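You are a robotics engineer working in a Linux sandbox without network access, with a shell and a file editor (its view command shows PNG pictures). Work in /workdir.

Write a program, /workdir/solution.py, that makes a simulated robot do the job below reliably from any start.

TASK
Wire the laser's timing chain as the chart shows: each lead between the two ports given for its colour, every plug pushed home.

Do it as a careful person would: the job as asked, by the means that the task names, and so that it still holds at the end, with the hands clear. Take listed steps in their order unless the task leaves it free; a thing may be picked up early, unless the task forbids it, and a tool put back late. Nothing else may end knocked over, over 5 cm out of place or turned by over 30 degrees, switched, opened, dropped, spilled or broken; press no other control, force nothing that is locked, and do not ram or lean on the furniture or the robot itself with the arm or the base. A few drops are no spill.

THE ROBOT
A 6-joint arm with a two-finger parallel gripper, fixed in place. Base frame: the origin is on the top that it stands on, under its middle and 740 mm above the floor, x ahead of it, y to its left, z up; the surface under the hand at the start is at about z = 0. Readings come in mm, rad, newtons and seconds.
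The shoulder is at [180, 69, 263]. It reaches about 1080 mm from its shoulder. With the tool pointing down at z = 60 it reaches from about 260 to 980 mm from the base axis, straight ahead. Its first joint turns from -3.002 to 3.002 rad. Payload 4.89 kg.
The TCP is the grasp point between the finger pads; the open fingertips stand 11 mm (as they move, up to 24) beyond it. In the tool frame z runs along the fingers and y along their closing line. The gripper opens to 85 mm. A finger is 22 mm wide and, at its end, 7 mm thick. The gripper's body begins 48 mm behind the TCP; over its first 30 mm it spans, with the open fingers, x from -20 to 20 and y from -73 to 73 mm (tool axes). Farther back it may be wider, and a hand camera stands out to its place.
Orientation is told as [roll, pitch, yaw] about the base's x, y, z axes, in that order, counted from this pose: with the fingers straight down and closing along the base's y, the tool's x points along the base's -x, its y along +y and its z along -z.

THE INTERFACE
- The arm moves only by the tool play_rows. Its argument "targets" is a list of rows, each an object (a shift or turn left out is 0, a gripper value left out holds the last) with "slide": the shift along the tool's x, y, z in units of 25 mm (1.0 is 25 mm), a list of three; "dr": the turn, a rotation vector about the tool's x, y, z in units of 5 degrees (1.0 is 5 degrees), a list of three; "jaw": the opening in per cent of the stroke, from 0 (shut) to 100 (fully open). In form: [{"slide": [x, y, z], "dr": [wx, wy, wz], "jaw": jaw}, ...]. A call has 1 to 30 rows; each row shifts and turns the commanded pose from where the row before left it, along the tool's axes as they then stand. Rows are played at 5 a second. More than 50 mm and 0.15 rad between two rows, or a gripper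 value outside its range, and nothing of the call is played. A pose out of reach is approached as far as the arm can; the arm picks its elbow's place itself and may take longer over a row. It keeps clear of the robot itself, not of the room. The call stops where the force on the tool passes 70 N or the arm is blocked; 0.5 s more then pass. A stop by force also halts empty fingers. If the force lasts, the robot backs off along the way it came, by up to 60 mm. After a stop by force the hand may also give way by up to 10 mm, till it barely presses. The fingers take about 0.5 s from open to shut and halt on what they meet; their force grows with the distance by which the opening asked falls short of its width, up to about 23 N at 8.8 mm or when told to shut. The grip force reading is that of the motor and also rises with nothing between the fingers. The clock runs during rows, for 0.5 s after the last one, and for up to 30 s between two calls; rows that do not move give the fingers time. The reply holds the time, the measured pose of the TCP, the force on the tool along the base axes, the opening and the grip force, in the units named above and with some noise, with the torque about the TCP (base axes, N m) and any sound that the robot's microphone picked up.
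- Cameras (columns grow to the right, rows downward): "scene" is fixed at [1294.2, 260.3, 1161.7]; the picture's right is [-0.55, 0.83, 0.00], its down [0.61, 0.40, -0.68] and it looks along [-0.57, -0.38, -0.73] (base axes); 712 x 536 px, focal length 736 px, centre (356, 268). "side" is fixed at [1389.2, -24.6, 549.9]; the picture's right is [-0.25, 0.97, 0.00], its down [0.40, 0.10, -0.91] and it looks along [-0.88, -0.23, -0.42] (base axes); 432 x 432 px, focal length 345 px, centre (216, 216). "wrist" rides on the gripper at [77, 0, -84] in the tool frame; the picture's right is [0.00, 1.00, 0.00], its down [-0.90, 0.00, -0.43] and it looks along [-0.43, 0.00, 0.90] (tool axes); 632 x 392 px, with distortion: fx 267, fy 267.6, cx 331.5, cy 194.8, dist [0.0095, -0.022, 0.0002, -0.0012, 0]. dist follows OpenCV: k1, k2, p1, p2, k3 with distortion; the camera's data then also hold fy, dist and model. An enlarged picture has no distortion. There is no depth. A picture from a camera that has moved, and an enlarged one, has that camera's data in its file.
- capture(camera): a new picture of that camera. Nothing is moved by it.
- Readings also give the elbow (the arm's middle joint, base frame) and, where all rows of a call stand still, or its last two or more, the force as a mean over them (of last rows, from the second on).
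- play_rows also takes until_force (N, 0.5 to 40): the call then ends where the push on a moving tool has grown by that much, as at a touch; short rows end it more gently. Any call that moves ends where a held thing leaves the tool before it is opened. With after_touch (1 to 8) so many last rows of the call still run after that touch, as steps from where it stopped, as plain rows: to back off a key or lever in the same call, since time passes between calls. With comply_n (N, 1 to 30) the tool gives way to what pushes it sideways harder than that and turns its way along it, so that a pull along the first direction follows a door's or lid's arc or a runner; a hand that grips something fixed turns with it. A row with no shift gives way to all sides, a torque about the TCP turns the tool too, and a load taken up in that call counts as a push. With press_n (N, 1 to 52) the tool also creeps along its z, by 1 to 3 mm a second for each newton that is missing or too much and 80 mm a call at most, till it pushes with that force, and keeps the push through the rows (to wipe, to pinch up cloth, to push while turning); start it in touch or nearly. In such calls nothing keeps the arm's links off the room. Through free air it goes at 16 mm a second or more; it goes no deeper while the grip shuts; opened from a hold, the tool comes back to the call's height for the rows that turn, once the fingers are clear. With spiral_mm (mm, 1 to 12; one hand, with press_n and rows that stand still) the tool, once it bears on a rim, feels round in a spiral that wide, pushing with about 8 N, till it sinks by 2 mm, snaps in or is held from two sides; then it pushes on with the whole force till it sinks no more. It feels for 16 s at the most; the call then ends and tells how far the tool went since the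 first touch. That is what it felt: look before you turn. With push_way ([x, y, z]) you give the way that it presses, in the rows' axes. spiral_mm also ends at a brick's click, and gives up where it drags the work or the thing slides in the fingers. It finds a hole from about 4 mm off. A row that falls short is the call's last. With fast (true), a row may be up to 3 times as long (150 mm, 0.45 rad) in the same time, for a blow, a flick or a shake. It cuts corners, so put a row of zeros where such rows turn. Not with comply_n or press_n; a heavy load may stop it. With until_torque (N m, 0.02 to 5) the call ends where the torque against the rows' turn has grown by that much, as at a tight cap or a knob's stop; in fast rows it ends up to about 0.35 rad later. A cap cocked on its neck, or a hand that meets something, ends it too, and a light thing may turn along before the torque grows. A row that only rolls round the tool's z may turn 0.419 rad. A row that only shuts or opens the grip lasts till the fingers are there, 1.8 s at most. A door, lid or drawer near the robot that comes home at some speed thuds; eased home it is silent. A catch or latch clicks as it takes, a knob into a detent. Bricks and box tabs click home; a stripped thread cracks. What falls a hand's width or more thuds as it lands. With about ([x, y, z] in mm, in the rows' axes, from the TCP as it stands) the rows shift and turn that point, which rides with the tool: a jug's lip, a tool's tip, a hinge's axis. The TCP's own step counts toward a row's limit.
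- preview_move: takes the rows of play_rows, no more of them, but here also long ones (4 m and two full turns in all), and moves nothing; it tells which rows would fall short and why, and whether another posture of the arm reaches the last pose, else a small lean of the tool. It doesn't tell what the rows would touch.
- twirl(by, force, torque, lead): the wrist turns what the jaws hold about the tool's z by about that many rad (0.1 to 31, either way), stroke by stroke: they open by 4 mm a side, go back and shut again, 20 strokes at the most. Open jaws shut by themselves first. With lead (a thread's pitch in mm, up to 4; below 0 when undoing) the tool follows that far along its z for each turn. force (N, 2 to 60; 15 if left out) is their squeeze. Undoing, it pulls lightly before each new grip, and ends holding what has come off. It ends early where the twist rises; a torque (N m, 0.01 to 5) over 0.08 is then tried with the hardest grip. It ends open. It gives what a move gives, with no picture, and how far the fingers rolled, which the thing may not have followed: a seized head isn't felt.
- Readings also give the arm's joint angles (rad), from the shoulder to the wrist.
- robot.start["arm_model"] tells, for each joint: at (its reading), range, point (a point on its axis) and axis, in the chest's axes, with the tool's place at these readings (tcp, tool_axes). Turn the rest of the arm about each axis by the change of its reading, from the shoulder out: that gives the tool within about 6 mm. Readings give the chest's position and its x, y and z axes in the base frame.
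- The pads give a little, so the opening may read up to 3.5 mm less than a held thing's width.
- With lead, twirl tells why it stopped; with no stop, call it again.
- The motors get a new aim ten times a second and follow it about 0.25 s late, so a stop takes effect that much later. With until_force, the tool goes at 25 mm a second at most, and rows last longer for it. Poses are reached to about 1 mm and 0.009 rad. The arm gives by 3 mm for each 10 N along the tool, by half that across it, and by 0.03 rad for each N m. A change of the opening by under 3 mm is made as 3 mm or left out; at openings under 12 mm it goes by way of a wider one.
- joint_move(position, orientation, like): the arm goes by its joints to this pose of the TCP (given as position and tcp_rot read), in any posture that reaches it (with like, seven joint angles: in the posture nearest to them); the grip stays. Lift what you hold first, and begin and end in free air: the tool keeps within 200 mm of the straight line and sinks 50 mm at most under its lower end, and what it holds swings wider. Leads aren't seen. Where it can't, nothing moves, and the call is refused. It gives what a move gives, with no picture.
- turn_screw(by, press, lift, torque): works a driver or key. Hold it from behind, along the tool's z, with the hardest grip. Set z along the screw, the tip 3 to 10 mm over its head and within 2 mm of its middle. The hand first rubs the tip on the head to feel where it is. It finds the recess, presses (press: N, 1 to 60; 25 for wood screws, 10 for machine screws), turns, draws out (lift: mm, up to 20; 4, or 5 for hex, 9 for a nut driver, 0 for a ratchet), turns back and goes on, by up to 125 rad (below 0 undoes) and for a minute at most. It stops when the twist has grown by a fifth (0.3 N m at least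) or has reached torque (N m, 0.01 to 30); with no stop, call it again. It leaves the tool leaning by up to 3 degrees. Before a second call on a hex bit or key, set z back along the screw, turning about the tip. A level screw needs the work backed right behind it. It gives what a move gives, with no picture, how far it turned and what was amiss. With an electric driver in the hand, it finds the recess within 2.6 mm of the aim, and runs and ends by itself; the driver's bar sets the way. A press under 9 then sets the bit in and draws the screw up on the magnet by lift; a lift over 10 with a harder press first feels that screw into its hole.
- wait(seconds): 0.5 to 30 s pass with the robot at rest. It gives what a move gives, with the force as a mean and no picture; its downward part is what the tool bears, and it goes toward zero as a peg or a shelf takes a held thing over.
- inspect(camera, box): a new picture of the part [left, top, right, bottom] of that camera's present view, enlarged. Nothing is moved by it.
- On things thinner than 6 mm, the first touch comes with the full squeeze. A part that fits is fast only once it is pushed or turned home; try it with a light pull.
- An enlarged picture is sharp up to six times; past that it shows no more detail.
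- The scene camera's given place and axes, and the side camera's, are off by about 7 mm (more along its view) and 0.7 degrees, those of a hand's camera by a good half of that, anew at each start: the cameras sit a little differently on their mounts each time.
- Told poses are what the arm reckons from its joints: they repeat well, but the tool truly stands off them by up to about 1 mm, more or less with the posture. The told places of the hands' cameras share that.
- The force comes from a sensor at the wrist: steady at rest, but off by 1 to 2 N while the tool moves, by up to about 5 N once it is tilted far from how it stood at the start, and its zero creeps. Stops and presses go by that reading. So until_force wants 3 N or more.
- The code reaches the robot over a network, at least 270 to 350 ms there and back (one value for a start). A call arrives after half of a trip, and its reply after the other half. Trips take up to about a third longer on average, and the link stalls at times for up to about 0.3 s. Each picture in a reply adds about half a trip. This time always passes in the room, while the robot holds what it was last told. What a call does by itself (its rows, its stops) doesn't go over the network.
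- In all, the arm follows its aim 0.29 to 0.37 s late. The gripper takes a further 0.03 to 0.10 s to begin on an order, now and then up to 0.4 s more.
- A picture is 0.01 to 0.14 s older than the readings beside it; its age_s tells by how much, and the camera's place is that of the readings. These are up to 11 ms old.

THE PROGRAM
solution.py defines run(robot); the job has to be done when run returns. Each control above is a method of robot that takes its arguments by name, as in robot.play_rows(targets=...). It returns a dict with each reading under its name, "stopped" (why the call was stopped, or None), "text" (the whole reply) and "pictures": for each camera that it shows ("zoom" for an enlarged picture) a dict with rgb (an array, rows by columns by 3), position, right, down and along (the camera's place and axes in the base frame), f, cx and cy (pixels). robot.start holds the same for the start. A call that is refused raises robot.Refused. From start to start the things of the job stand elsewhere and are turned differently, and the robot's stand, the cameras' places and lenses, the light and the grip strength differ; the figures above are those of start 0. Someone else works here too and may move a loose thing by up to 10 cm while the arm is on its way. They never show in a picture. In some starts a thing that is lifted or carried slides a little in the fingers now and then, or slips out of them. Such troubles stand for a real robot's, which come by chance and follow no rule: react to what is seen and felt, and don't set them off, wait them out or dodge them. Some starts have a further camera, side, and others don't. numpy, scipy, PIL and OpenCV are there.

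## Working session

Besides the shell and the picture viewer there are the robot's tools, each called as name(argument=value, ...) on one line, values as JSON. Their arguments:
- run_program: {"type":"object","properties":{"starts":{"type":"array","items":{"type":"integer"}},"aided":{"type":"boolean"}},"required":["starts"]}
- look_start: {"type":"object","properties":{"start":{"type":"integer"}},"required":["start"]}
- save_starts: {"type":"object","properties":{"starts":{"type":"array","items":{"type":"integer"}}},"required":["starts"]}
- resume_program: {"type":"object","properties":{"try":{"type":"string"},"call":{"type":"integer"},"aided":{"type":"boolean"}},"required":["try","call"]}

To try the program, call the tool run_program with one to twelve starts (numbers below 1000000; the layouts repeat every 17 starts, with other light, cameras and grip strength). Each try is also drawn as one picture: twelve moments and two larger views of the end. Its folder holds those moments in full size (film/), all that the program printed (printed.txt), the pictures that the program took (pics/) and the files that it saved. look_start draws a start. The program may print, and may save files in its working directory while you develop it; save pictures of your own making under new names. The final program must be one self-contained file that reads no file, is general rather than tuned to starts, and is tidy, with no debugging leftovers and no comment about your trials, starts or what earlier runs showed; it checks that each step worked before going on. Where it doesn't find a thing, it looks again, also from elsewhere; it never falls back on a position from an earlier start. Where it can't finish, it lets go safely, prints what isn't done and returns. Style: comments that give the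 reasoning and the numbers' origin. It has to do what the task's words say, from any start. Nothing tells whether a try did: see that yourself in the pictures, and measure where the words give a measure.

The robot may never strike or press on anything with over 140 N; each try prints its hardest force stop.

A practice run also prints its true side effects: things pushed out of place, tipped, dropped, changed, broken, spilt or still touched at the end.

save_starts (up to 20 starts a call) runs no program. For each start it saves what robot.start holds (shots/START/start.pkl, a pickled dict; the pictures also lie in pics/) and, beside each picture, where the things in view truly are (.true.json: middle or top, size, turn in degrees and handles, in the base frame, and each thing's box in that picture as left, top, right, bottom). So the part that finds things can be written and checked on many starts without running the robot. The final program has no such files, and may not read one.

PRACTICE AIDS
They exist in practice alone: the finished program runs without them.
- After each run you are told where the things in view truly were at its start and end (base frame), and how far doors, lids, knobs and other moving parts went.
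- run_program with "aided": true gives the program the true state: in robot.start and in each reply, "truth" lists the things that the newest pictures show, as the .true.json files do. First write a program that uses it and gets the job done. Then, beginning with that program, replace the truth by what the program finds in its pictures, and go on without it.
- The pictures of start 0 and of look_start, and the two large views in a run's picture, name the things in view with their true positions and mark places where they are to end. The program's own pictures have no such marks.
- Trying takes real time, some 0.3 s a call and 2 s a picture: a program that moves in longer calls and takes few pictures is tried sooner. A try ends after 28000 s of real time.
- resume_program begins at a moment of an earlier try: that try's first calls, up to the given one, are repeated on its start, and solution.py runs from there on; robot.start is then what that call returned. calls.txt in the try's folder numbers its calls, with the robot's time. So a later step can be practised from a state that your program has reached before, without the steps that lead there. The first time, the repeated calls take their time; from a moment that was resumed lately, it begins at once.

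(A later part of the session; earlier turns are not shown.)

run_program(starts=[9012,9013,9014,9015,9016,9017,9018,9019,9020,9021])

```text
start 9012: the program ran to its end; ended at 942 s after 526 calls; force stops 0; side effects: none; picture: runs/064_start9012/film.png
truly, at the start (base frame, mm): green lead middle [699.0, 75.0, 3.0]; green plug middle [556.0, 2.0, 7.0], turned -45.0 degrees; green plug middle [581.0, -33.0, 7.0], turned 114.0 degrees; white lead middle [254.0, -31.0, 3.0]; white plug middle [414.0, -33.0, 7.0], turned 90.0 degrees; white plug middle [407.0, -76.0, 7.0], turned -108.0 degrees; red lead middle [648.0, -178.0, 3.0]; red plug middle [490.0, -152.0, 7.0], turned -82.0 degrees; red plug middle [489.0, -195.0, 7.0], turned 78.0 degrees; orange lead middle [167.0, -181.0, 3.0]; orange plug middle [320.0, -132.0, 7.0], turned 109.0 degrees; orange plug middle [327.0, -175.0, 7.0], turned -89.0 degrees; yellow lead middle [726.0, -287.0, 3.0]; yellow plug middle [576.0, -256.0, 7.0], turned -103.0 degrees; yellow plug middle [563.0, -297.0, 7.0], turned 69.0 degrees; blue lead middle [192.0, -314.0, 3.0]
truly, at the end (base frame, mm): green lead middle [410.0, -200.0, 20.0]; green plug middle [320.0, -338.0, 40.0], turned -178.0 degrees; green plug middle [495.0, -338.0, 41.0], turned -53.0 degrees; white lead middle [253.0, -235.0, 15.0]; white plug middle [105.0, -339.0, 40.0], turned 0.0 degrees; white plug middle [405.0, -338.0, 40.0], turned 160.0 degrees; red lead middle [672.0, -198.0, 16.0]; red plug middle [765.0, -338.0, 40.0], turned 4.0 degrees; red plug middle [585.0, -338.0, 40.0], turned 33.0 degrees; orange lead middle [203.0, -189.0, 16.0]; orange plug middle [160.0, -339.0, 40.0], turned -3.0 degrees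; orange plug middle [260.0, -338.0, 40.0], turned 4.0 degrees; yellow lead middle [637.0, -205.0, 15.0]; yellow plug middle [705.0, -338.0, 40.0], turned 7.0 degrees; yellow plug middle [540.0, -338.0, 39.0], turned 5.0 degrees; blue lead middle [249.0, -260.0, 16.0]
All twelve plugs are home.

start 9013: the program ran to its end; ended at 1069 s after 567 calls; force stops 0; side effects: none; picture: runs/064_start9013/film.png
truly, at the start (base frame, mm): green lead middle [815.0, -238.0, 4.0]; green plug middle [672.0, -173.0, 6.0], turned 82.0 degrees; green plug middle [655.0, -211.0, 7.0], turned 115.0 degrees; white lead middle [232.0, -221.0, 3.0]; white plug middle [361.0, -119.0, 7.0], turned 98.0 degrees; white plug middle [377.0, -163.0, 7.0], turned -44.0 degrees; red lead middle [782.0, -227.0, 4.0]; red plug middle [623.0, -255.0, 6.0], turned 105.0 degrees; red plug middle [637.0, -293.0, 6.0], turned 109.0 degrees; orange lead middle [268.0, -179.0, 4.0]; orange plug middle [424.0, -218.0, 7.0], turned 70.0 degrees; orange plug middle [408.0, -258.0, 7.0], turned 75.0 degrees; yellow lead middle [697.0, -332.0, 3.0]; yellow plug middle [539.0, -303.0, 7.0], turned -56.0 degrees; yellow plug middle [558.0, -341.0, 7.0], turned 111.0 degrees; blue lead middle [270.0, -402.0, 3.0]
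truly, at the end (base frame, mm): green lead middle [471.0, -340.0, 15.0]; green plug middle [545.0, -438.0, 40.0], turned 75.0 degrees; green plug middle [370.0, -438.0, 40.0], turned 179.0 degrees; white lead middle [283.0, -319.0, 28.0]; white plug middle [152.0, -411.0, 40.0], turned 18.0 degrees; white plug middle [455.0, -438.0, 40.0], turned 177.0 degrees; red lead middle [724.0, -304.0, 15.0]; red plug middle [815.0, -438.0, 39.0], turned 77.0 degrees; red plug middle [635.0, -438.0, 40.0], turned 156.0 degrees; orange lead middle [263.0, -290.0, 19.0]; orange plug middle [207.0, -414.0, 40.0], turned -1.0 degrees; orange plug middle [310.0, -438.0, 39.0], turned 22.0 degrees; yellow lead middle [753.0, -393.0, 14.0]; yellow plug middle [755.0, -438.0, 40.0], turned 11.0 degrees; yellow plug middle [590.0, -438.0, 40.0], turned 38.0 degrees; blue lead middle [300.0, -346.0, 17.0]
white lead to E: the fingers came down on something
white lead to E: the fingers came down on something
All twelve plugs are home.

start 9014: the program ran to its end; ended at 1169 s after 625 calls; force stops 0; side effects: none; picture: runs/064_start9014/film.png
truly, at the start (base frame, mm): green lead middle [505.0, -556.0, 3.0]; green plug middle [432.0, -413.0, 7.0], turned -135.0 degrees; green plug middle [397.0, -438.0, 7.0], turned 24.0 degrees; white lead middle [198.0, -111.0, 3.0]; white plug middle [288.0, -243.0, 7.0], turned 36.0 degrees; white plug middle [250.0, -262.0, 7.0], turned -162.0 degrees; red lead middle [297.0, -598.0, 3.0]; red plug middle [241.0, -444.0, 6.0], turned 26.0 degrees; red plug middle [205.0, -471.0, 6.0], turned 26.0 degrees; orange lead middle [111.0, -240.0, 3.0]; orange plug middle [232.0, -345.0, 7.0], turned 50.0 degrees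; orange plug middle [199.0, -374.0, 7.0], turned -148.0 degrees; yellow lead middle [325.0, -775.0, 3.0]; yellow plug middle [309.0, -615.0, 7.0], turned 7.0 degrees; yellow plug middle [266.0, -626.0, 7.0], turned -133.0 degrees; blue lead middle [-44.0, -316.0, 3.0]
truly, at the end (base frame, mm): green lead middle [216.0, -433.0, 20.0]; green plug middle [58.0, -465.0, 40.0], turned 132.0 degrees; green plug middle [182.0, -589.0, 40.0], turned 127.0 degrees; white lead middle [39.0, -329.0, 23.0]; white plug middle [-94.0, -314.0, 40.0], turned -45.0 degrees; white plug middle [118.0, -525.0, 40.0], turned 132.0 degrees; red lead middle [387.0, -690.0, 18.0]; red plug middle [373.0, -780.0, 40.0], turned 132.0 degrees; red plug middle [245.0, -653.0, 40.0], turned 135.0 degrees; orange lead middle [93.0, -281.0, 17.0]; orange plug middle [15.0, -423.0, 40.0], turned -39.0 degrees; orange plug middle [-55.0, -352.0, 40.0], turned -44.0 degrees; yellow lead middle [328.0, -700.0, 10.0]; yellow plug middle [330.0, -737.0, 40.0], turned -40.0 degrees; yellow plug middle [213.0, -621.0, 40.0], turned 134.0 degrees; blue lead middle [44.0, -358.0, 13.0]
red lead to A: the plug is not where it was seen
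red lead to A: the plug is not where it was seen
All twelve plugs are home.

start 9015: the program ran to its end; ended at 1066 s after 550 calls; force stops 0; side effects: none; picture: runs/064_start9015/film.png
truly, at the start (base frame, mm): green lead middle [700.0, 5.0, 3.0]; green plug middle [553.0, -59.0, 7.0], turned -49.0 degrees; green plug middle [575.0, -96.0, 7.0], turned 111.0 degrees; white lead middle [300.0, -70.0, 3.0]; white plug middle [461.0, -39.0, 6.0], turned 93.0 degrees; white plug middle [456.0, -83.0, 6.0], turned 93.0 degrees; red lead middle [723.0, -288.0, 4.0]; red plug middle [592.0, -187.0, 7.0], turned -116.0 degrees; red plug middle [584.0, -222.0, 7.0], turned 105.0 degrees; orange lead middle [336.0, -149.0, 3.0]; orange plug middle [486.0, -205.0, 6.0], turned -114.0 degrees; orange plug middle [466.0, -242.0, 6.0], turned -118.0 degrees; yellow lead middle [656.0, -285.0, 3.0]; yellow plug middle [492.0, -301.0, 7.0], turned -72.0 degrees; yellow plug middle [511.0, -344.0, 7.0], turned 97.0 degrees; blue lead middle [248.0, -324.0, 3.0]
truly, at the end (base frame, mm): green lead middle [462.0, -237.0, 15.0]; green plug middle [370.0, -388.0, 40.0], turned 172.0 degrees; green plug middle [545.0, -388.0, 40.0], turned 137.0 degrees; white lead middle [303.0, -273.0, 24.0]; white plug middle [155.0, -388.0, 40.0], turned 174.0 degrees; white plug middle [455.0, -388.0, 40.0], turned 3.0 degrees; red lead middle [754.0, -266.0, 17.0]; red plug middle [635.0, -388.0, 39.0], turned 163.0 degrees; red plug middle [819.0, -345.0, 40.0], turned 8.0 degrees; orange lead middle [266.0, -240.0, 14.0]; orange plug middle [210.0, -388.0, 40.0], turned 174.0 degrees; orange plug middle [310.0, -388.0, 39.0], turned 168.0 degrees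; yellow lead middle [710.0, -270.0, 13.0]; yellow plug middle [758.0, -345.0, 39.0], turned 43.0 degrees; yellow plug middle [591.0, -388.0, 39.0], turned 142.0 degrees; blue lead middle [301.0, -299.0, 26.0]
All twelve plugs are home.

start 9016: the program ran to its end; ended at 939 s after 494 calls; force stops 0; side effects: none; picture: runs/064_start9016/film.png
truly, at the start (base frame, mm): green lead middle [694.0, -33.0, 3.0]; green plug middle [536.0, -63.0, 7.0], turned -62.0 degrees; green plug middle [550.0, -103.0, 7.0], turned 98.0 degrees; white lead middle [318.0, -193.0, 3.0]; white plug middle [473.0, -145.0, 7.0], turned 108.0 degrees; white plug middle [476.0, -188.0, 7.0], turned -86.0 degrees; red lead middle [774.0, -193.0, 3.0]; red plug middle [616.0, -171.0, 7.0], turned -80.0 degrees; red plug middle [615.0, -214.0, 7.0], turned 79.0 degrees; orange lead middle [235.0, -254.0, 3.0]; orange plug middle [382.0, -191.0, 7.0], turned 106.0 degrees; orange plug middle [394.0, -234.0, 7.0], turned -88.0 degrees; yellow lead middle [699.0, -356.0, 3.0]; yellow plug middle [560.0, -276.0, 7.0], turned -102.0 degrees; yellow plug middle [544.0, -315.0, 7.0], turned 57.0 degrees; blue lead middle [185.0, -364.0, 3.0]
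truly, at the end (base frame, mm): green lead middle [462.0, -237.0, 16.0]; green plug middle [370.0, -388.0, 40.0], turned -179.0 degrees; green plug middle [545.0, -388.0, 40.0], turned 177.0 degrees; white lead middle [304.0, -276.0, 21.0]; white plug middle [155.0, -388.0, 40.0], turned -178.0 degrees; white plug middle [455.0, -388.0, 40.0], turned 23.0 degrees; red lead middle [727.0, -250.0, 18.0]; red plug middle [815.0, -388.0, 40.0], turned 180.0 degrees; red plug middle [635.0, -388.0, 40.0], turned 165.0 degrees; orange lead middle [246.0, -241.0, 15.0]; orange plug middle [210.0, -388.0, 40.0], turned 7.0 degrees; orange plug middle [310.0, -388.0, 40.0], turned 9.0 degrees; yellow lead middle [685.0, -252.0, 14.0]; yellow plug middle [755.0, -388.0, 40.0], turned 171.0 degrees; yellow plug middle [590.0, -388.0, 40.0], turned 41.0 degrees; blue lead middle [284.0, -322.0, 22.0]
All twelve plugs are home.

start 9017: the program ran to its end; ended at 1037 s after 561 calls; force stops 0; side effects: none; picture: runs/064_start9017/film.png
truly, at the start (base frame, mm): green lead middle [838.0, -11.0, 3.0]; green plug middle [681.0, 18.0, 7.0], turned -82.0 degrees; green plug middle [679.0, -25.0, 7.0], turned 77.0 degrees; white lead middle [245.0, -24.0, 3.0]; white plug middle [386.0, 59.0, 7.0], turned -79.0 degrees; white plug middle [396.0, 17.0, 7.0], turned 107.0 degrees; red lead middle [622.0, -248.0, 3.0]; red plug middle [468.0, -211.0, 7.0], turned 78.0 degrees; red plug middle [459.0, -253.0, 7.0], turned 34.0 degrees; orange lead middle [317.0, -2.0, 4.0]; orange plug middle [471.0, -51.0, 6.0], turned -113.0 degrees; orange plug middle [449.0, -89.0, 7.0], turned -112.0 degrees; yellow lead middle [815.0, -228.0, 3.0]; yellow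 plug middle [658.0, -193.0, 7.0], turned -53.0 degrees; yellow plug middle [656.0, -246.0, 7.0], turned 114.0 degrees; blue lead middle [236.0, -205.0, 3.0]
truly, at the end (base frame, mm): green lead middle [456.0, -142.0, 13.0]; green plug middle [545.0, -288.0, 40.0], turned 15.0 degrees; green plug middle [370.0, -288.0, 40.0], turned 1.0 degrees; white lead middle [293.0, -187.0, 16.0]; white plug middle [154.0, -255.0, 39.0], turned -9.0 degrees; white plug middle [455.0, -288.0, 40.0], turned 8.0 degrees; red lead middle [744.0, -248.0, 20.0]; red plug middle [815.0, -288.0, 40.0], turned 173.0 degrees; red plug middle [635.0, -288.0, 40.0], turned -1.0 degrees; orange lead middle [260.0, -150.0, 16.0]; orange plug middle [208.0, -267.0, 40.0], turned -11.0 degrees; orange plug middle [310.0, -288.0, 40.0], turned 1.0 degrees; yellow lead middle [741.0, -192.0, 16.0]; yellow plug middle [755.0, -288.0, 40.0], turned 178.0 degrees; yellow plug middle [590.0, -288.0, 40.0], turned 13.0 degrees; blue lead middle [307.0, -185.0, 15.0]
white lead to CH 2: the hand can't get there
All twelve plugs are home.

start 9018: the program ran to its end; ended at 1272 s after 708 calls; force stops 0; side effects: none; picture: runs/064_start9018/film.png
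truly, at the start (base frame, mm): green lead middle [591.0, -154.0, 3.0]; green plug middle [451.0, -231.0, 7.0], turned -43.0 degrees; green plug middle [477.0, -266.0, 7.0], turned 116.0 degrees; white lead middle [243.0, -65.0, 3.0]; white plug middle [395.0, -115.0, 7.0], turned 67.0 degrees; white plug middle [380.0, -149.0, 7.0], turned -152.0 degrees; red lead middle [810.0, -188.0, 3.0]; red plug middle [652.0, -213.0, 7.0], turned 140.0 degrees; red plug middle [664.0, -254.0, 7.0], turned 114.0 degrees; orange lead middle [355.0, -51.0, 3.0]; orange plug middle [503.0, -114.0, 7.0], turned 108.0 degrees; orange plug middle [481.0, -151.0, 7.0], turned 71.0 degrees; yellow lead middle [730.0, -201.0, 3.0]; yellow plug middle [590.0, -277.0, 6.0], turned 127.0 degrees; yellow plug middle [614.0, -312.0, 6.0], turned 129.0 degrees; blue lead middle [220.0, -288.0, 3.0]
truly, at the end (base frame, mm): green lead middle [470.0, -311.0, 15.0]; green plug middle [370.0, -388.0, 40.0], turned 168.0 degrees; green plug middle [545.0, -388.0, 40.0], turned 12.0 degrees; white lead middle [297.0, -266.0, 19.0]; white plug middle [156.0, -372.0, 40.0], turned 17.0 degrees; white plug middle [455.0, -388.0, 40.0], turned 21.0 degrees; red lead middle [760.0, -264.0, 15.0]; red plug middle [818.0, -373.0, 40.0], turned 5.0 degrees; red plug middle [635.0, -388.0, 40.0], turned 10.0 degrees; orange lead middle [269.0, -233.0, 14.0]; orange plug middle [210.0, -375.0, 40.0], turned 173.0 degrees; orange plug middle [310.0, -388.0, 40.0], turned 140.0 degrees; yellow lead middle [696.0, -260.0, 14.0]; yellow plug middle [757.0, -373.0, 40.0], turned 30.0 degrees; yellow plug middle [590.0, -388.0, 40.0], turned 176.0 degrees; blue lead middle [303.0, -295.0, 16.0]
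white lead to E: the hand can't get there
white lead to CH 2: the hand can't get there
white lead to CH 2: the hand can't get there
white lead to CH 2: the hand can't get there
white lead to CH 2: the hand can't get there
All twelve plugs are home.

start 9019: the program ran to its end; ended at 923 s after 503 calls; force stops 0; side effects: none; picture: runs/064_start9019/film.png
truly, at the start (base frame, mm): green lead middle [756.0, -111.0, 3.0]; green plug middle [596.0, -131.0, 7.0], turned -65.0 degrees; green plug middle [607.0, -172.0, 7.0], turned 94.0 degrees; white lead middle [353.0, -174.0, 6.0]; white plug middle [492.0, -167.0, 7.0], turned 123.0 degrees; white plug middle [511.0, -206.0, 7.0], turned 120.0 degrees; red lead middle [727.0, -302.0, 3.0]; red plug middle [594.0, -241.0, 7.0], turned -124.0 degrees; red plug middle [567.0, -275.0, 7.0], turned 47.0 degrees; orange lead middle [263.0, -116.0, 3.0]; orange plug middle [414.0, -170.0, 7.0], turned -137.0 degrees; orange plug middle [394.0, -208.0, 7.0], turned -131.0 degrees; yellow lead middle [780.0, -366.0, 3.0]; yellow plug middle [628.0, -331.0, 7.0], turned -100.0 degrees; yellow plug middle [618.0, -373.0, 7.0], turned 74.0 degrees; blue lead middle [324.0, -413.0, 3.0]
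truly, at the end (base frame, mm): green lead middle [462.0, -286.0, 16.0]; green plug middle [370.0, -438.0, 40.0], turned -179.0 degrees; green plug middle [545.0, -438.0, 40.0], turned 11.0 degrees; white lead middle [308.0, -330.0, 21.0]; white plug middle [155.0, -438.0, 40.0], turned 119.0 degrees; white plug middle [455.0, -438.0, 40.0], turned 13.0 degrees; red lead middle [706.0, -283.0, 15.0]; red plug middle [816.0, -401.0, 40.0], turned 28.0 degrees; red plug middle [635.0, -438.0, 40.0], turned 10.0 degrees; orange lead middle [233.0, -295.0, 19.0]; orange plug middle [210.0, -438.0, 40.0], turned 0.0 degrees; orange plug middle [310.0, -438.0, 40.0], turned 7.0 degrees; yellow lead middle [714.0, -379.0, 13.0]; yellow plug middle [757.0, -413.0, 40.0], turned 15.0 degrees; yellow plug middle [590.0, -438.0, 40.0], turned 171.0 degrees; blue lead middle [303.0, -352.0, 21.0]
All twelve plugs are home.

start 9020: the program ran to its end; ended at 898 s after 506 calls; force stops 0; side effects: none; picture: runs/064_start9020/film.png
truly, at the start (base frame, mm): green lead middle [822.0, -247.0, 3.0]; green plug middle [691.0, -154.0, 7.0], turned -71.0 degrees; green plug middle [671.0, -192.0, 7.0], turned 16.0 degrees; white lead middle [221.0, -223.0, 3.0]; white plug middle [359.0, -143.0, 7.0], turned 121.0 degrees; white plug middle [376.0, -183.0, 7.0], turned -77.0 degrees; red lead middle [806.0, -351.0, 3.0]; red plug middle [651.0, -313.0, 7.0], turned 63.0 degrees; red plug middle [646.0, -357.0, 6.0], turned -95.0 degrees; orange lead middle [306.0, -329.0, 3.0]; orange plug middle [450.0, -259.0, 7.0], turned -172.0 degrees; orange plug middle [463.0, -300.0, 7.0], turned 109.0 degrees; yellow lead middle [730.0, -342.0, 5.0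]; yellow plug middle [576.0, -373.0, 7.0], turned 98.0 degrees; yellow plug middle [590.0, -413.0, 7.0], turned 106.0 degrees; blue lead middle [208.0, -456.0, 3.0]
truly, at the end (base frame, mm): green lead middle [462.0, -301.0, 20.0]; green plug middle [370.0, -438.0, 40.0], turned 178.0 degrees; green plug middle [545.0, -438.0, 40.0], turned 11.0 degrees; white lead middle [291.0, -354.0, 25.0]; white plug middle [155.0, -438.0, 40.0], turned 0.0 degrees; white plug middle [455.0, -438.0, 40.0], turned 15.0 degrees; red lead middle [793.0, -357.0, 16.0]; red plug middle [822.0, -423.0, 40.0], turned 144.0 degrees; red plug middle [635.0, -438.0, 40.0], turned 46.0 degrees; orange lead middle [246.0, -291.0, 21.0]; orange plug middle [210.0, -438.0, 40.0], turned 175.0 degrees; orange plug middle [310.0, -438.0, 40.0], turned 175.0 degrees; yellow lead middle [751.0, -342.0, 22.0]; yellow plug middle [762.0, -421.0, 40.0], turned 14.0 degrees; yellow plug middle [591.0, -438.0, 40.0], turned 2.0 degrees; blue lead middle [293.0, -411.0, 10.0]
All twelve plugs are home.

start 9021: the program ran to its end; ended at 929 s after 506 calls; force stops 0; side effects: none; picture: runs/064_start9021/film.png
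truly, at the start (base frame, mm): green lead middle [738.0, -145.0, 3.0]; green plug middle [583.0, -186.0, 7.0], turned -57.0 degrees; green plug middle [600.0, -225.0, 7.0], turned 102.0 degrees; white lead middle [272.0, -164.0, 3.0]; white plug middle [430.0, -191.0, 7.0], turned 81.0 degrees; white plug middle [417.0, -232.0, 7.0], turned -117.0 degrees; red lead middle [583.0, -402.0, 3.0]; red plug middle [434.0, -343.0, 7.0], turned -94.0 degrees; red plug middle [424.0, -384.0, 7.0], turned 66.0 degrees; orange lead middle [171.0, -200.0, 3.0]; orange plug middle [326.0, -241.0, 7.0], turned 76.0 degrees; orange plug middle [309.0, -281.0, 7.0], turned -122.0 degrees; yellow lead middle [798.0, -366.0, 3.0]; yellow plug middle [638.0, -363.0, 7.0], turned -73.0 degrees; yellow plug middle [642.0, -405.0, 7.0], turned 86.0 degrees; blue lead middle [171.0, -328.0, 3.0]
truly, at the end (base frame, mm): green lead middle [412.0, -287.0, 16.0]; green plug middle [320.0, -438.0, 40.0], turned 180.0 degrees; green plug middle [495.0, -438.0, 40.0], turned 15.0 degrees; white lead middle [259.0, -316.0, 21.0]; white plug middle [104.0, -415.0, 40.0], turned -1.0 degrees; white plug middle [405.0, -438.0, 40.0], turned 139.0 degrees; red lead middle [701.0, -402.0, 13.0]; red plug middle [765.0, -438.0, 40.0], turned 6.0 degrees; red plug middle [585.0, -438.0, 40.0], turned 7.0 degrees; orange lead middle [172.0, -294.0, 14.0]; orange plug middle [159.0, -416.0, 40.0], turned 5.0 degrees; orange plug middle [260.0, -438.0, 40.0], turned 175.0 degrees; yellow lead middle [678.0, -309.0, 16.0]; yellow plug middle [540.0, -438.0, 40.0], turned 63.0 degrees; yellow plug middle [705.0, -438.0, 40.0], turned 2.0 degrees; blue lead middle [252.0, -314.0, 16.0]
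All twelve plugs are home.
```

```bash
cd /workdir; cmp solution.py dev/old/final_v39.py && echo same; wc solution.py; ls runs | grep -E '^06[34]'; cat dev/t60.py
```

```text
same
  2005  13937 110608 solution.py
063_start9005
063_start9006
063_start9007
063_start9008
063_start9009
063_start9010
063_start9011
064_start9012
064_start9013
064_start9014
064_start9015
064_start9016
064_start9017
064_start9018
064_start9019
064_start9020
064_start9021
import sys,glob,os,cv2,numpy as np
runs=sys.argv[1:]
tiles=[]
for r in runs:
    fs=sorted(glob.glob(f'../runs/{r}/pics/*_zoom.png'),key=lambda f:int(os.path.basename(f).split('_')[0]))[-16:]
    got=[]
    for f in fs[::-1]:
        im=cv2.imread(f); h,w=im.shape[:2]
        c=im[int(h*.42):int(h*.58),int(w*.44):int(w*.56)].astype(float)
        b=((c[...,0]+12)/(c[...,2]+12)>1.9).mean()
        if b>0.2: got.append((f,im))
    for f,im in got[:2][::-1]:
        h,w=im.shape[:2]
        t=cv2.resize(im,(310,192),interpolation=cv2.INTER_AREA)
        cv2.putText(t,r[-4:]+' '+os.path.basename(f)[:3],(3,14),0,0.5,(0,255,255),1)
        tiles.append(t)
    print(r,len(got))
while len(tiles)%4: tiles.append(0*tiles[0])
cv2.imwrite('m1.png',np.vstack([np.hstack(tiles[i:i+4]) for i in range(0,len(tiles),4)]))
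```

```bash
cd /workdir; sed -n 1,330p solution.py
```

```text
"""Wire the laser's timing chain.

Lengths are in mm, angles in rad and forces in N, in the robot's base frame unless said otherwise.
"""
import itertools
import math
from dataclasses import dataclass, replace
from functools import cache, cached_property

import cv2
import numpy as np
from scipy.optimize import least_squares
from scipy.spatial.transform import Rotation

deg = math.radians
UP = np.array([0.0, 0.0, 1.0])

# The chart: each lead's colour and its two ports.
CHART = {
    "red": ("A", "LAMP"),
    "yellow": ("B", "Q-SWITCH"),
    "green": ("C", "GATE"),
    "blue": ("D", "TRIG"),
    "white": ("E", "CH 2"),
    "orange": ("MONITOR", "CH 1"),
}

# The instruments, measured on rectified pictures of their panels. In an instrument's own frame u runs along
# the panel (to the left as one faces it) from its middle, n out of the panel, and z up from the bench.
# name: (middle in the row's frame, width, height, ports' u, knobs' u and z)
INSTRUMENTS = {
    "laser driver": (250.0, 210.0, 128.0, {"LAMP": 30.0, "Q-SWITCH": -30.0}, [(-75.0, 100.0)]),
    "delay generator": (0.0, 250.0, 104.0, {"A": 90.0, "B": 45.0, "C": 0.0, "D": -45.0, "E": -90.0}, [(-100.0, 83.0)]),
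    "gate unit": (-205.0, 130.0, 104.0, {"GATE": 30.0, "MONITOR": -30.0}, []),
    "oscilloscope": (-395.0, 220.0, 144.0, {"CH 1": 60.0, "CH 2": 5.0, "TRIG": -50.0},
                     [(u, z) for u in (-55.0, -83.0) for z in (87.0, 113.0)]),
}
INSTRUMENT_DEPTH = 200.0
KNOB_RADIUS, KNOB_LENGTH = 7.0, 10.0
PORT_HEIGHT, HOLE_RADIUS, RING_RADIUS = 40.0, 3.25, 7.45

# A plug, measured on enlarged pictures, from its tip backward: pin, metal collar, coloured barrel, boot.
PIN_END, COLLAR_END, BARREL_END, BOOT_END = 9.0, 17.0, 41.0, 52.0
PIN_RADIUS, PLUG_RADIUS, BOOT_RADII, CABLE_RADIUS = 2.5, 6.5, (4.4, 3.2), 2.0

STROKE = 85.0
FINGER_END = 24.0  # the nearly shut fingertips stand this far beyond the TCP
FINGER_HALF_WIDTH, FINGER_THICKNESS = 11.0, 6.5
OPEN = 19.0  # the opening for taking a plug: 3 mm of play a side, and little room needed beside it


def unit(v):
    return v / np.linalg.norm(v, axis=-1, keepdims=True)


def level(heading):
    """The level direction with this heading."""
    return np.array([math.cos(heading), math.sin(heading), 0.0])


def wrap(angle):
    return (angle + math.pi) % math.tau - math.pi


def dot(a, b):
    return np.einsum("...i,...i", a, b)


def from_box(points, middle, half):
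    """Each point's distance from a box (below 0 inside)."""
    x, y, z = np.moveaxis(np.abs(points - middle) - half, -1, 0)
    deepest = np.maximum(np.maximum(x, y), z)
    return np.where(deepest < 0, deepest, np.sqrt(np.maximum(x, 0) ** 2 + np.maximum(y, 0) ** 2 + np.maximum(z, 0) ** 2))


def from_line(points, start, end):
    """Each point's distance from the line between two points."""
    points, line = points - start, np.subtract(end, start)
    return np.linalg.norm(points - np.clip(dot(points, line) / dot(line, line), 0, 1)[..., None] * line, axis=-1)


@dataclass
class Frame:
    """A place and turn on the bench, with local coordinates (u, n, z)."""
    x: float
    y: float
    turn: float

    @property
    def axes(self):
        return np.array([level(self.turn), level(self.turn + math.pi / 2), UP])

    def to_base(self, local):
        return np.asarray(local, float) @ self.axes + [self.x, self.y, 0.0]

    def to_local(self, points):
        return (np.asarray(points, float) - [self.x, self.y, 0.0]) @ self.axes.T

    def shifted(self, u, n=0.0):
        return Frame(*self.to_base([u, n, 0.0])[:2], self.turn)

    @property
    def inward(self):
        """The heading that points into a panel of this frame."""
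        return self.turn - math.pi / 2


# ----------------------------------------------------------------------------------------------- pictures

class View:
    """A picture with its camera. `error` corrects the told camera: a turn and a shift in its own axes."""

    def __init__(self, picture, error=np.zeros(6)):
        self.rgb = picture["rgb"]
        left, _, right = np.linalg.svd([picture["right"], picture["down"], picture["along"]])
        self.told_axes, self.told_place = left @ right, np.array(picture["position"], float)
        self.focal = np.array([picture["f"], picture.get("fy", picture["f"])], float)
        self.centre = np.array([picture["cx"], picture["cy"]], float)
        self.dist = picture.get("dist")
        self.correct(error)

    def correct(self, error):
        self.axes = Rotation.from_rotvec(error[:3]).as_matrix() @ self.told_axes
        self.place = self.told_place + error[3:] @ self.told_axes

    def _distort(self, xy):
        if self.dist is None:
            return xy
        k1, k2, p1, p2, k3 = self.dist
        x, y = xy[..., 0], xy[..., 1]
        r2 = np.minimum(x * x + y * y, 2.6)  # the polynomial folds back beyond the picture's corners
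        gain = 1 + r2 * (k1 + r2 * (k2 + r2 * k3))
        return np.stack([x * gain + 2 * p1 * x * y + p2 * (r2 + 2 * x * x),
                         y * gain + p1 * (r2 + 2 * y * y) + 2 * p2 * x * y], -1)

    def project(self, points):
        local = (np.asarray(points, float) - self.place) @ self.axes.T
        return self._distort(local[..., :2] / np.maximum(local[..., 2:], 1e-3)) * self.focal + self.centre

    def ray(self, pixels):
        xy = seen = (np.asarray(pixels, float) - self.centre) / self.focal
        for _ in range(0 if self.dist is None else 20):
            xy = xy + seen - self._distort(xy)
        return unit(np.concatenate([xy, np.ones_like(xy[..., :1])], -1) @ self.axes)

    def at_height(self, pixels, z):
        """Where the rays through these pixels meet the level z."""
        ray = self.ray(pixels)
        return self.place + ray * (z - self.place[2]) / ray[..., 2:]

    def scale(self, point):
        """Pixels per mm at this point."""
        return self.focal[0] / max((point - self.place) @ self.axes[2], 1.0)

    def shows(self, pixels, margin=0):
        height, width = self.rgb.shape[:2]
        return ((pixels >= margin) & (pixels <= np.array([width, height]) - 1 - margin)).all(-1)


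def sample(image, pixels):
    """The image's values at pixels of any array shape, interpolated."""
    flat = np.clip(pixels, -10, 5000).astype(np.float32).reshape(-1, 2)
    count = len(flat)
    flat = np.resize(flat, (-(-count // 1024), 1024, 2))  # remap takes maps of limited side length only
    values = cv2.remap(image, flat, None, cv2.INTER_LINEAR, borderMode=cv2.BORDER_REPLICATE)
    return values.reshape(-1, *image.shape[2:])[:count].reshape(pixels.shape[:-1] + image.shape[2:])


def blur(image, sigma):
    return cv2.GaussianBlur(image.astype(np.float32), (0, 0), sigma)


def peaks(score, least, radius):
    """(row, column) of the local maxima of at least that score, the best first."""
    top = cv2.dilate(score, np.ones((2 * radius + 1,) * 2, np.uint8))
    found = np.argwhere((score >= top) & (score >= least))
    return found[np.argsort(-score[tuple(found.T)])]


def grid(*axes):
    return np.stack(np.meshgrid(*axes, indexing="ij"), -1).reshape(-1, len(axes))


# ---------------------------------------------------------------------------------- instruments and ports

# The row of instruments as coarse patches of colour: (u's, n's, z's, RGB) in the frame of the delay generator.
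ROW_PATCHES = [
    (range(190, 330, 45), [-40, -100], [128], (90, 90, 95)),      # laser driver: top, front
    (range(190, 330, 45), [10], [60], (38, 40, 45)),
    (range(-105, 106, 35), [-15, -50], [104], (215, 215, 205)),   # delay generator: top, front
    (range(-105, 106, 35), [0], [25, 60], (165, 165, 152)),
    (range(-255, -150, 25), [-15, -50], [104], (120, 155, 130)),  # gate unit: top, front
    (range(-255, -150, 25), [0], [25, 60], (70, 100, 82)),
    (range(-480, -300, 35), [-15, -50], [144], (150, 160, 178)),  # oscilloscope: top, front, screen
    (range(-480, -300, 35), [0], [25], (135, 142, 155)),
    (range(-410, -300, 35), [0], [104], (30, 33, 38)),
    (range(-450, 130, 50), [40, 150], [0], (110, 115, 120)),      # the bench before them
]


def tones(rgb):
    """Lightness, greenness and warmth in logarithms: exposure and colour cast only add constants to them."""
    red, green, blue = np.moveaxis(np.log(np.asarray(rgb, np.float32) + 8), -1, 0)
    return np.stack([(red + green + blue) / 3, green - (red + blue) / 2, red - blue], -1)


def guess_row(view):
    """The row's frame, to a few cm, from a fixed camera's picture, and how well it matches (1 at best)."""
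    points = np.concatenate([grid(u, n, z) for u, n, z, _ in ROW_PATCHES]).astype(float)
    wanted = tones([rgb for u, n, z, rgb in ROW_PATCHES for _ in grid(u, n, z)])
    wanted = unit((wanted - wanted.mean(0)).T).T
    image = tones(blur(view.rgb, 1.5))

    def match(frames):
        x, y, cos, sin = frames[:, :1], frames[:, 1:2], np.cos(frames[:, 2:]), np.sin(frames[:, 2:])
        u, n, z = points.T
        seen = sample(image, view.project(np.stack([x + cos * u - sin * n, y + sin * u + cos * n, 0 * x + z], -1)))
        seen -= seen.mean(1, keepdims=True)
        return ((seen * wanted).sum(1) / (np.linalg.norm(seen, axis=1) + 1e-3)).mean(1)

    # Try the gate unit's green top at each of the greenest places within the arm's reach, in every turn.
    places = grid(np.arange(-700, 1100, 20.0), np.arange(-1100, 1100, 20.0), [INSTRUMENTS["gate unit"][2]])
    pixels = view.project(places)
    green = np.where(view.shows(pixels), sample(blur(image[..., 1], 6.0), pixels), -1)
    places = places[np.argsort(-green)[:300]]
    tried = [np.column_stack([places[:, :2] - Frame(0, 0, turn).to_base([-205, -30, 0])[:2], np.full(300, turn)])
             for turn in np.radians(np.arange(-180, 180, 5))]
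    best = np.concatenate(tried)[np.concatenate([match(frames) for frames in tried]).argmax()]
    near = best + grid(np.arange(-30, 31, 5), np.arange(-30, 31, 5), np.radians(np.arange(-6, 7, 1.5)))
    score = match(near)
    return Frame(*near[np.argsort(-score)[:20]].mean(0)), score.max()


def find_rings(view, frame, u_range, z_range):
    """Pixels of what looks like a port on this part of a panel's plane, the best first, with their scores."""
    step = 0.5
    us, zs = np.arange(u_range[0] - 7, u_range[1] + 7.1, step), np.arange(z_range[0] - 7, z_range[1] + 7.1, step)
    pixels = view.project(frame.to_base(grid(us, [0.0], zs))).reshape(len(us), len(zs), 2)
    light = sample(np.log(blur(view.rgb.mean(2), 0.7) + 10), pixels)
    radius = np.hypot(*np.mgrid[-14:15, -14:15]) * step
    inside = (radius <= 6.6).astype(np.float32)  # what lies outside the ring differs from panel to panel
    wanted = blur(radius > HOLE_RADIUS, 1.5)
    wanted = (wanted - (wanted * inside).sum() / inside.sum()) * inside
    mean, square = (cv2.filter2D(v, -1, inside / inside.sum()) for v in (light, light * light))
    # The constant keeps faint mottling from scoring like a hole.
    spread = np.sqrt(np.maximum(square - mean * mean, 0) + 0.05 ** 2)
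    score = cv2.filter2D(light, -1, wanted / np.linalg.norm(wanted)) / (spread * math.sqrt(inside.sum()))
    score[~view.shows(pixels, 2)] = 0
    score, pixels = score[14:-14, 14:-14], pixels[14:-14, 14:-14]
    return [(pixels[i, j], score[i, j]) for i, j in peaks(score, 0.7, 8)]


def centre_ring(view, frame, pixel):
    """The exact pixel of a port's middle, from the edges of its hole and ring; None if they don't fit."""
    ray, normal = view.ray(pixel), frame.axes[1]
    middle = view.place - ray * frame.to_local(view.place)[1] / (ray @ normal)
    light = np.log(blur(view.rgb.mean(2), max(0.6, 0.15 * view.scale(middle))) + 10)
    angles = np.linspace(0, math.tau, 48, endpoint=False)
    spokes = np.outer(np.cos(angles), frame.axes[0]) + np.outer(np.sin(angles), UP)
    for reach in (1.5, 0.8):
        offsets = np.linspace(-reach, reach, 41)
        rows, misses = [], []
        for index, (radius, sign) in enumerate([(HOLE_RADIUS, 1), (RING_RADIUS, -1)]):
            profile = sample(light, view.project(middle + spokes[:, None] * (radius + offsets)[:, None]))
            slope = sign * np.gradient(profile, offsets, axis=1)
            best = slope.argmax(1)
            clear = (best > 0) & (best < 40) & (slope.max(1) > 0.08)
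            # Unknowns: the middle's shift, and each edge's radius, which blur changes a little.
            rows.append(np.column_stack([np.cos(angles), np.sin(angles), np.tile(np.eye(2)[index], (48, 1))])[clear])
            misses.append(offsets[best][clear])
        rows, misses = np.concatenate(rows), np.concatenate(misses)
        if len(rows) < 36:
            return None
        fit = least_squares(lambda x: np.append(rows @ x - misses, x[2:]), np.zeros(4), loss="cauchy", f_scale=0.15)
        middle = middle + fit.x[0] * frame.axes[0] + fit.x[1] * UP
    return view.project(middle) if (np.abs(fit.fun[:-2]) < 0.3).sum() >= 36 else None


class Bench:
    """The instruments: where their ports are, and what room they leave to the arm."""

    def __init__(self, row):
        self.frames = {name: row.shifted(spec[0]) for name, spec in INSTRUMENTS.items()}
        self.owner = {port: name for name, spec in INSTRUMENTS.items() for port in spec[3]}
        self.port_height = PORT_HEIGHT
        self.filled = set()  # the ports that have their plugs

    @property
    def row(self):
        return self.frames["delay generator"]

    def panel(self, port):
        return self.frames[self.owner[port]]

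    def port(self, port):
        return self.panel(port).to_base([INSTRUMENTS[self.owner[port]][3][port], 0.0, self.port_height])

    def see_port(self, view, port, within):
        """The pixel of that port, sought so many mm around where it should be, or None."""
        panel = self.panel(port)
        u, _, z = panel.to_local(self.port(port))
        for pixel, _ in find_rings(view, panel, (u - within, u + within), (z - within, z + within))[:2]:
            pixel = centre_ring(view, panel, pixel)
            if pixel is not None:
                return pixel
        return None

    def sight_ports(self, view, name, within):
        """The pixels of this instrument's free ports that the picture shows."""
        pixels = {port: self.see_port(view, port, within) for port in INSTRUMENTS[name][3]
                  if port not in self.filled and view.shows(view.project(self.port(port)), 25)}
        return {port: pixel for port, pixel in pixels.items() if pixel is not None}

    def ring_out(self, view, port):
        """How far out from its surveyed place a steep picture shows the ring round a plug; 0 if that isn't clear."""
        place, axes = self.port(port), self.panel(port).axes
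        light = np.log(blur(view.rgb.mean(2), max(0.6, 0.12 * view.scale(place))) + 10)
        angles = np.radians(np.linspace(-10, 190, 41))  # the plug hides the rest
        spokes = np.outer(np.cos(angles), axes[0]) + np.outer(np.sin(angles), UP)
        shifts = grid(np.arange(-4, 4, 0.1), np.arange(-5, 2, 0.1), [0])  # pushes slide an instrument back, not forward
        inner, outer = (sample(light, view.project((place + shifts @ axes)[:, None] + spokes * (RING_RADIUS + across)))
                        for across in (-0.35, 0.35))
        score = np.tanh((inner - outer) / 0.2).mean(1)
        return shifts[score.argmax(), 1] if score.max() > 0.7 and unit(view.place - place)[2] > 0.7 else 0.0

    def follow(self, view, name):
        """Shift an instrument that a push has slid to where this picture, if steep enough, shows its free ports."""
        shifts = [view.at_height(pixel, self.port_height) - self.port(port)
                  for port, pixel in self.sight_ports(view, name, 7).items() if view.ray(pixel)[2] < -0.5]
        shift = np.mean(shifts or [np.zeros(3)], axis=0)
```

```bash
cd /workdir/dev; python3 t60.py $(ls ../runs | grep ^064); cp m1.png m_064.png; python3 t60.py $(ls ../runs | grep ^063); cp m1.png m_063.png
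```

```text
064_start9012 2
064_start9013 2
064_start9014 2
064_start9015 2
064_start9016 2
064_start9017 2
064_start9018 2
064_start9019 2
064_start9020 2
064_start9021 2
063_start9005 2
063_start9006 2
063_start9007 2
063_start9008 2
063_start9009 2
063_start9010 2
063_start9011 2
```

View /workdir/dev/m_064.png

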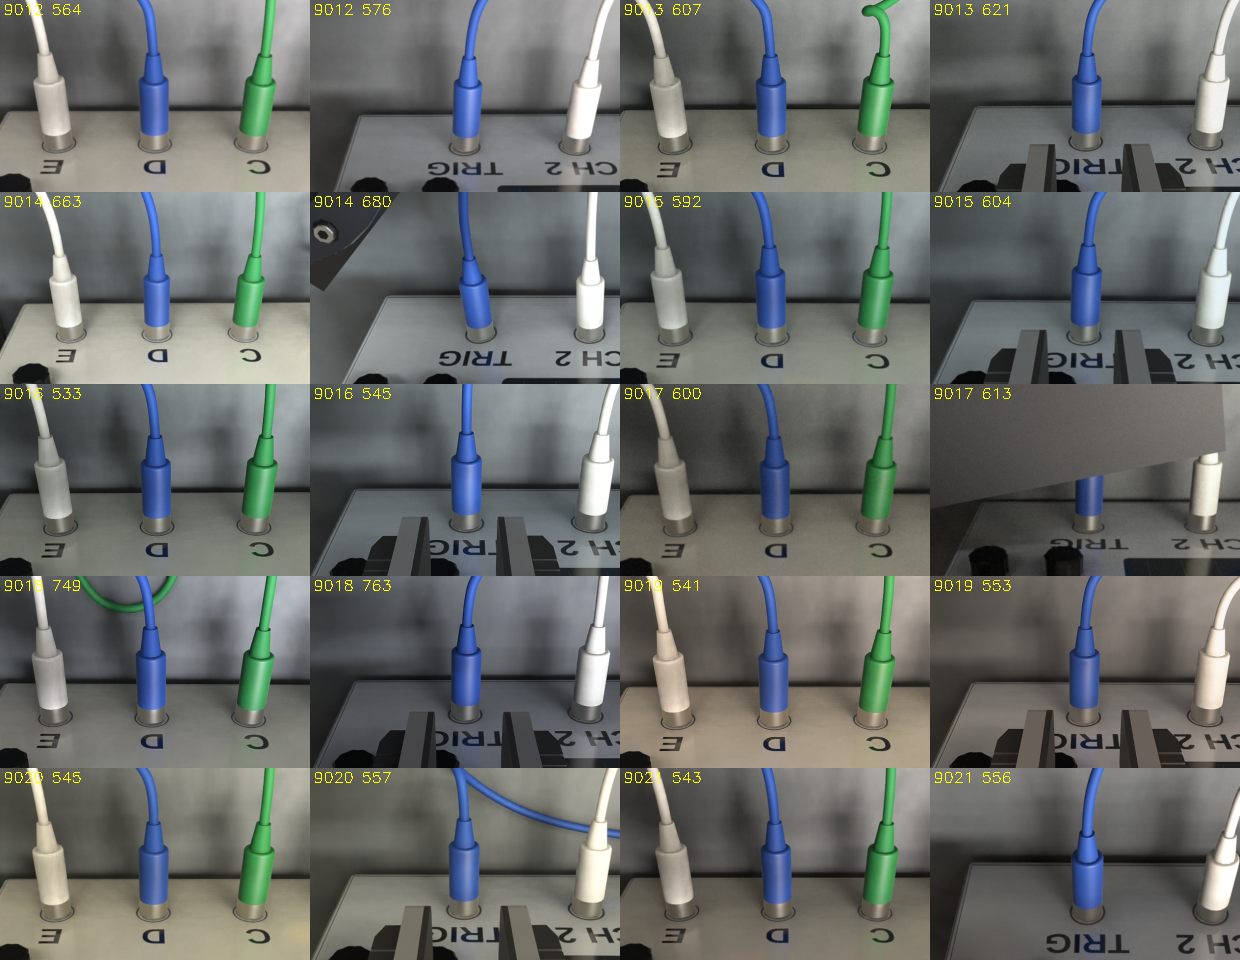

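View /workdir/dev/m_063.png

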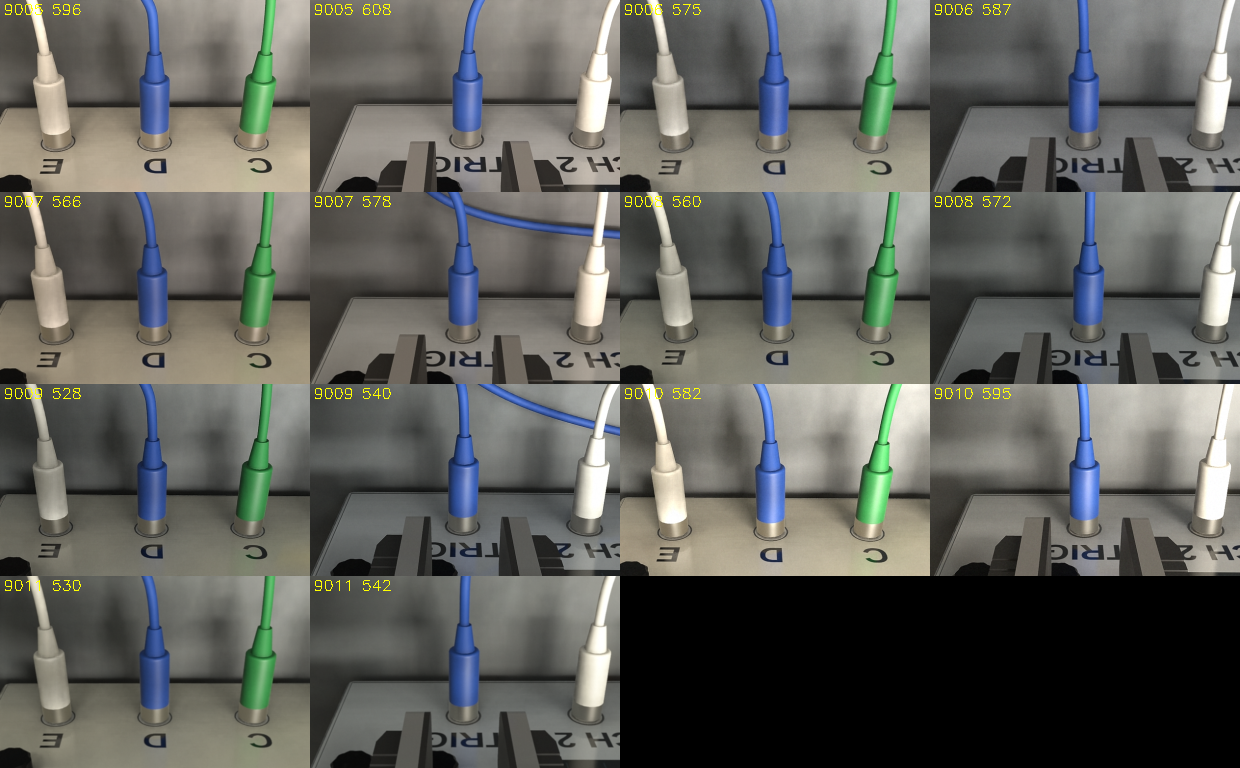

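```bash
cd /workdir; for r in runs/064_* runs/063_*; do echo "== $r"; cat $r/printed.txt; done; grep -n "can't get there" solution.py; ls runs/064_start9018
```

```text
== runs/064_start9012
All twelve plugs are home.
== runs/064_start9013
white lead to E: the fingers came down on something
white lead to E: the fingers came down on something
All twelve plugs are home.
== runs/064_start9014
red lead to A: the plug is not where it was seen
red lead to A: the plug is not where it was seen
All twelve plugs are home.
== runs/064_start9015
All twelve plugs are home.
== runs/064_start9016
All twelve plugs are home.
== runs/064_start9017
white lead to CH 2: the hand can't get there
All twelve plugs are home.
== runs/064_start9018
white lead to E: the hand can't get there
white lead to CH 2: the hand can't get there
white lead to CH 2: the hand can't get there
white lead to CH 2: the hand can't get there
white lead to CH 2: the hand can't get there
All twelve plugs are home.
== runs/064_start9019
All twelve plugs are home.
== runs/064_start9020
All twelve plugs are home.
== runs/064_start9021
All twelve plugs are home.
== runs/063_start9005
yellow lead to Q-SWITCH: the fingers shut to 0.0 mm
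yellow lead to Q-SWITCH: the lead is caught
yellow lead to Q-SWITCH: the plug is not where it was seen
All twelve plugs are home.
== runs/063_start9006
All twelve plugs are home.
== runs/063_start9007
white lead to CH 2: the fingers shut to 16.5 mm
All twelve plugs are home.
== runs/063_start9008
red lead to LAMP: the fingers came down on something
All twelve plugs are home.
== runs/063_start9009
All twelve plugs are home.
== runs/063_start9010
blue lead to TRIG: the fingers came down on something
All twelve plugs are home.
== runs/063_start9011
All twelve plugs are home.
1564:            raise Mishap("the hand can't get there")
calls.txt
film
film.png
pics
printed.txt
solution.py
```

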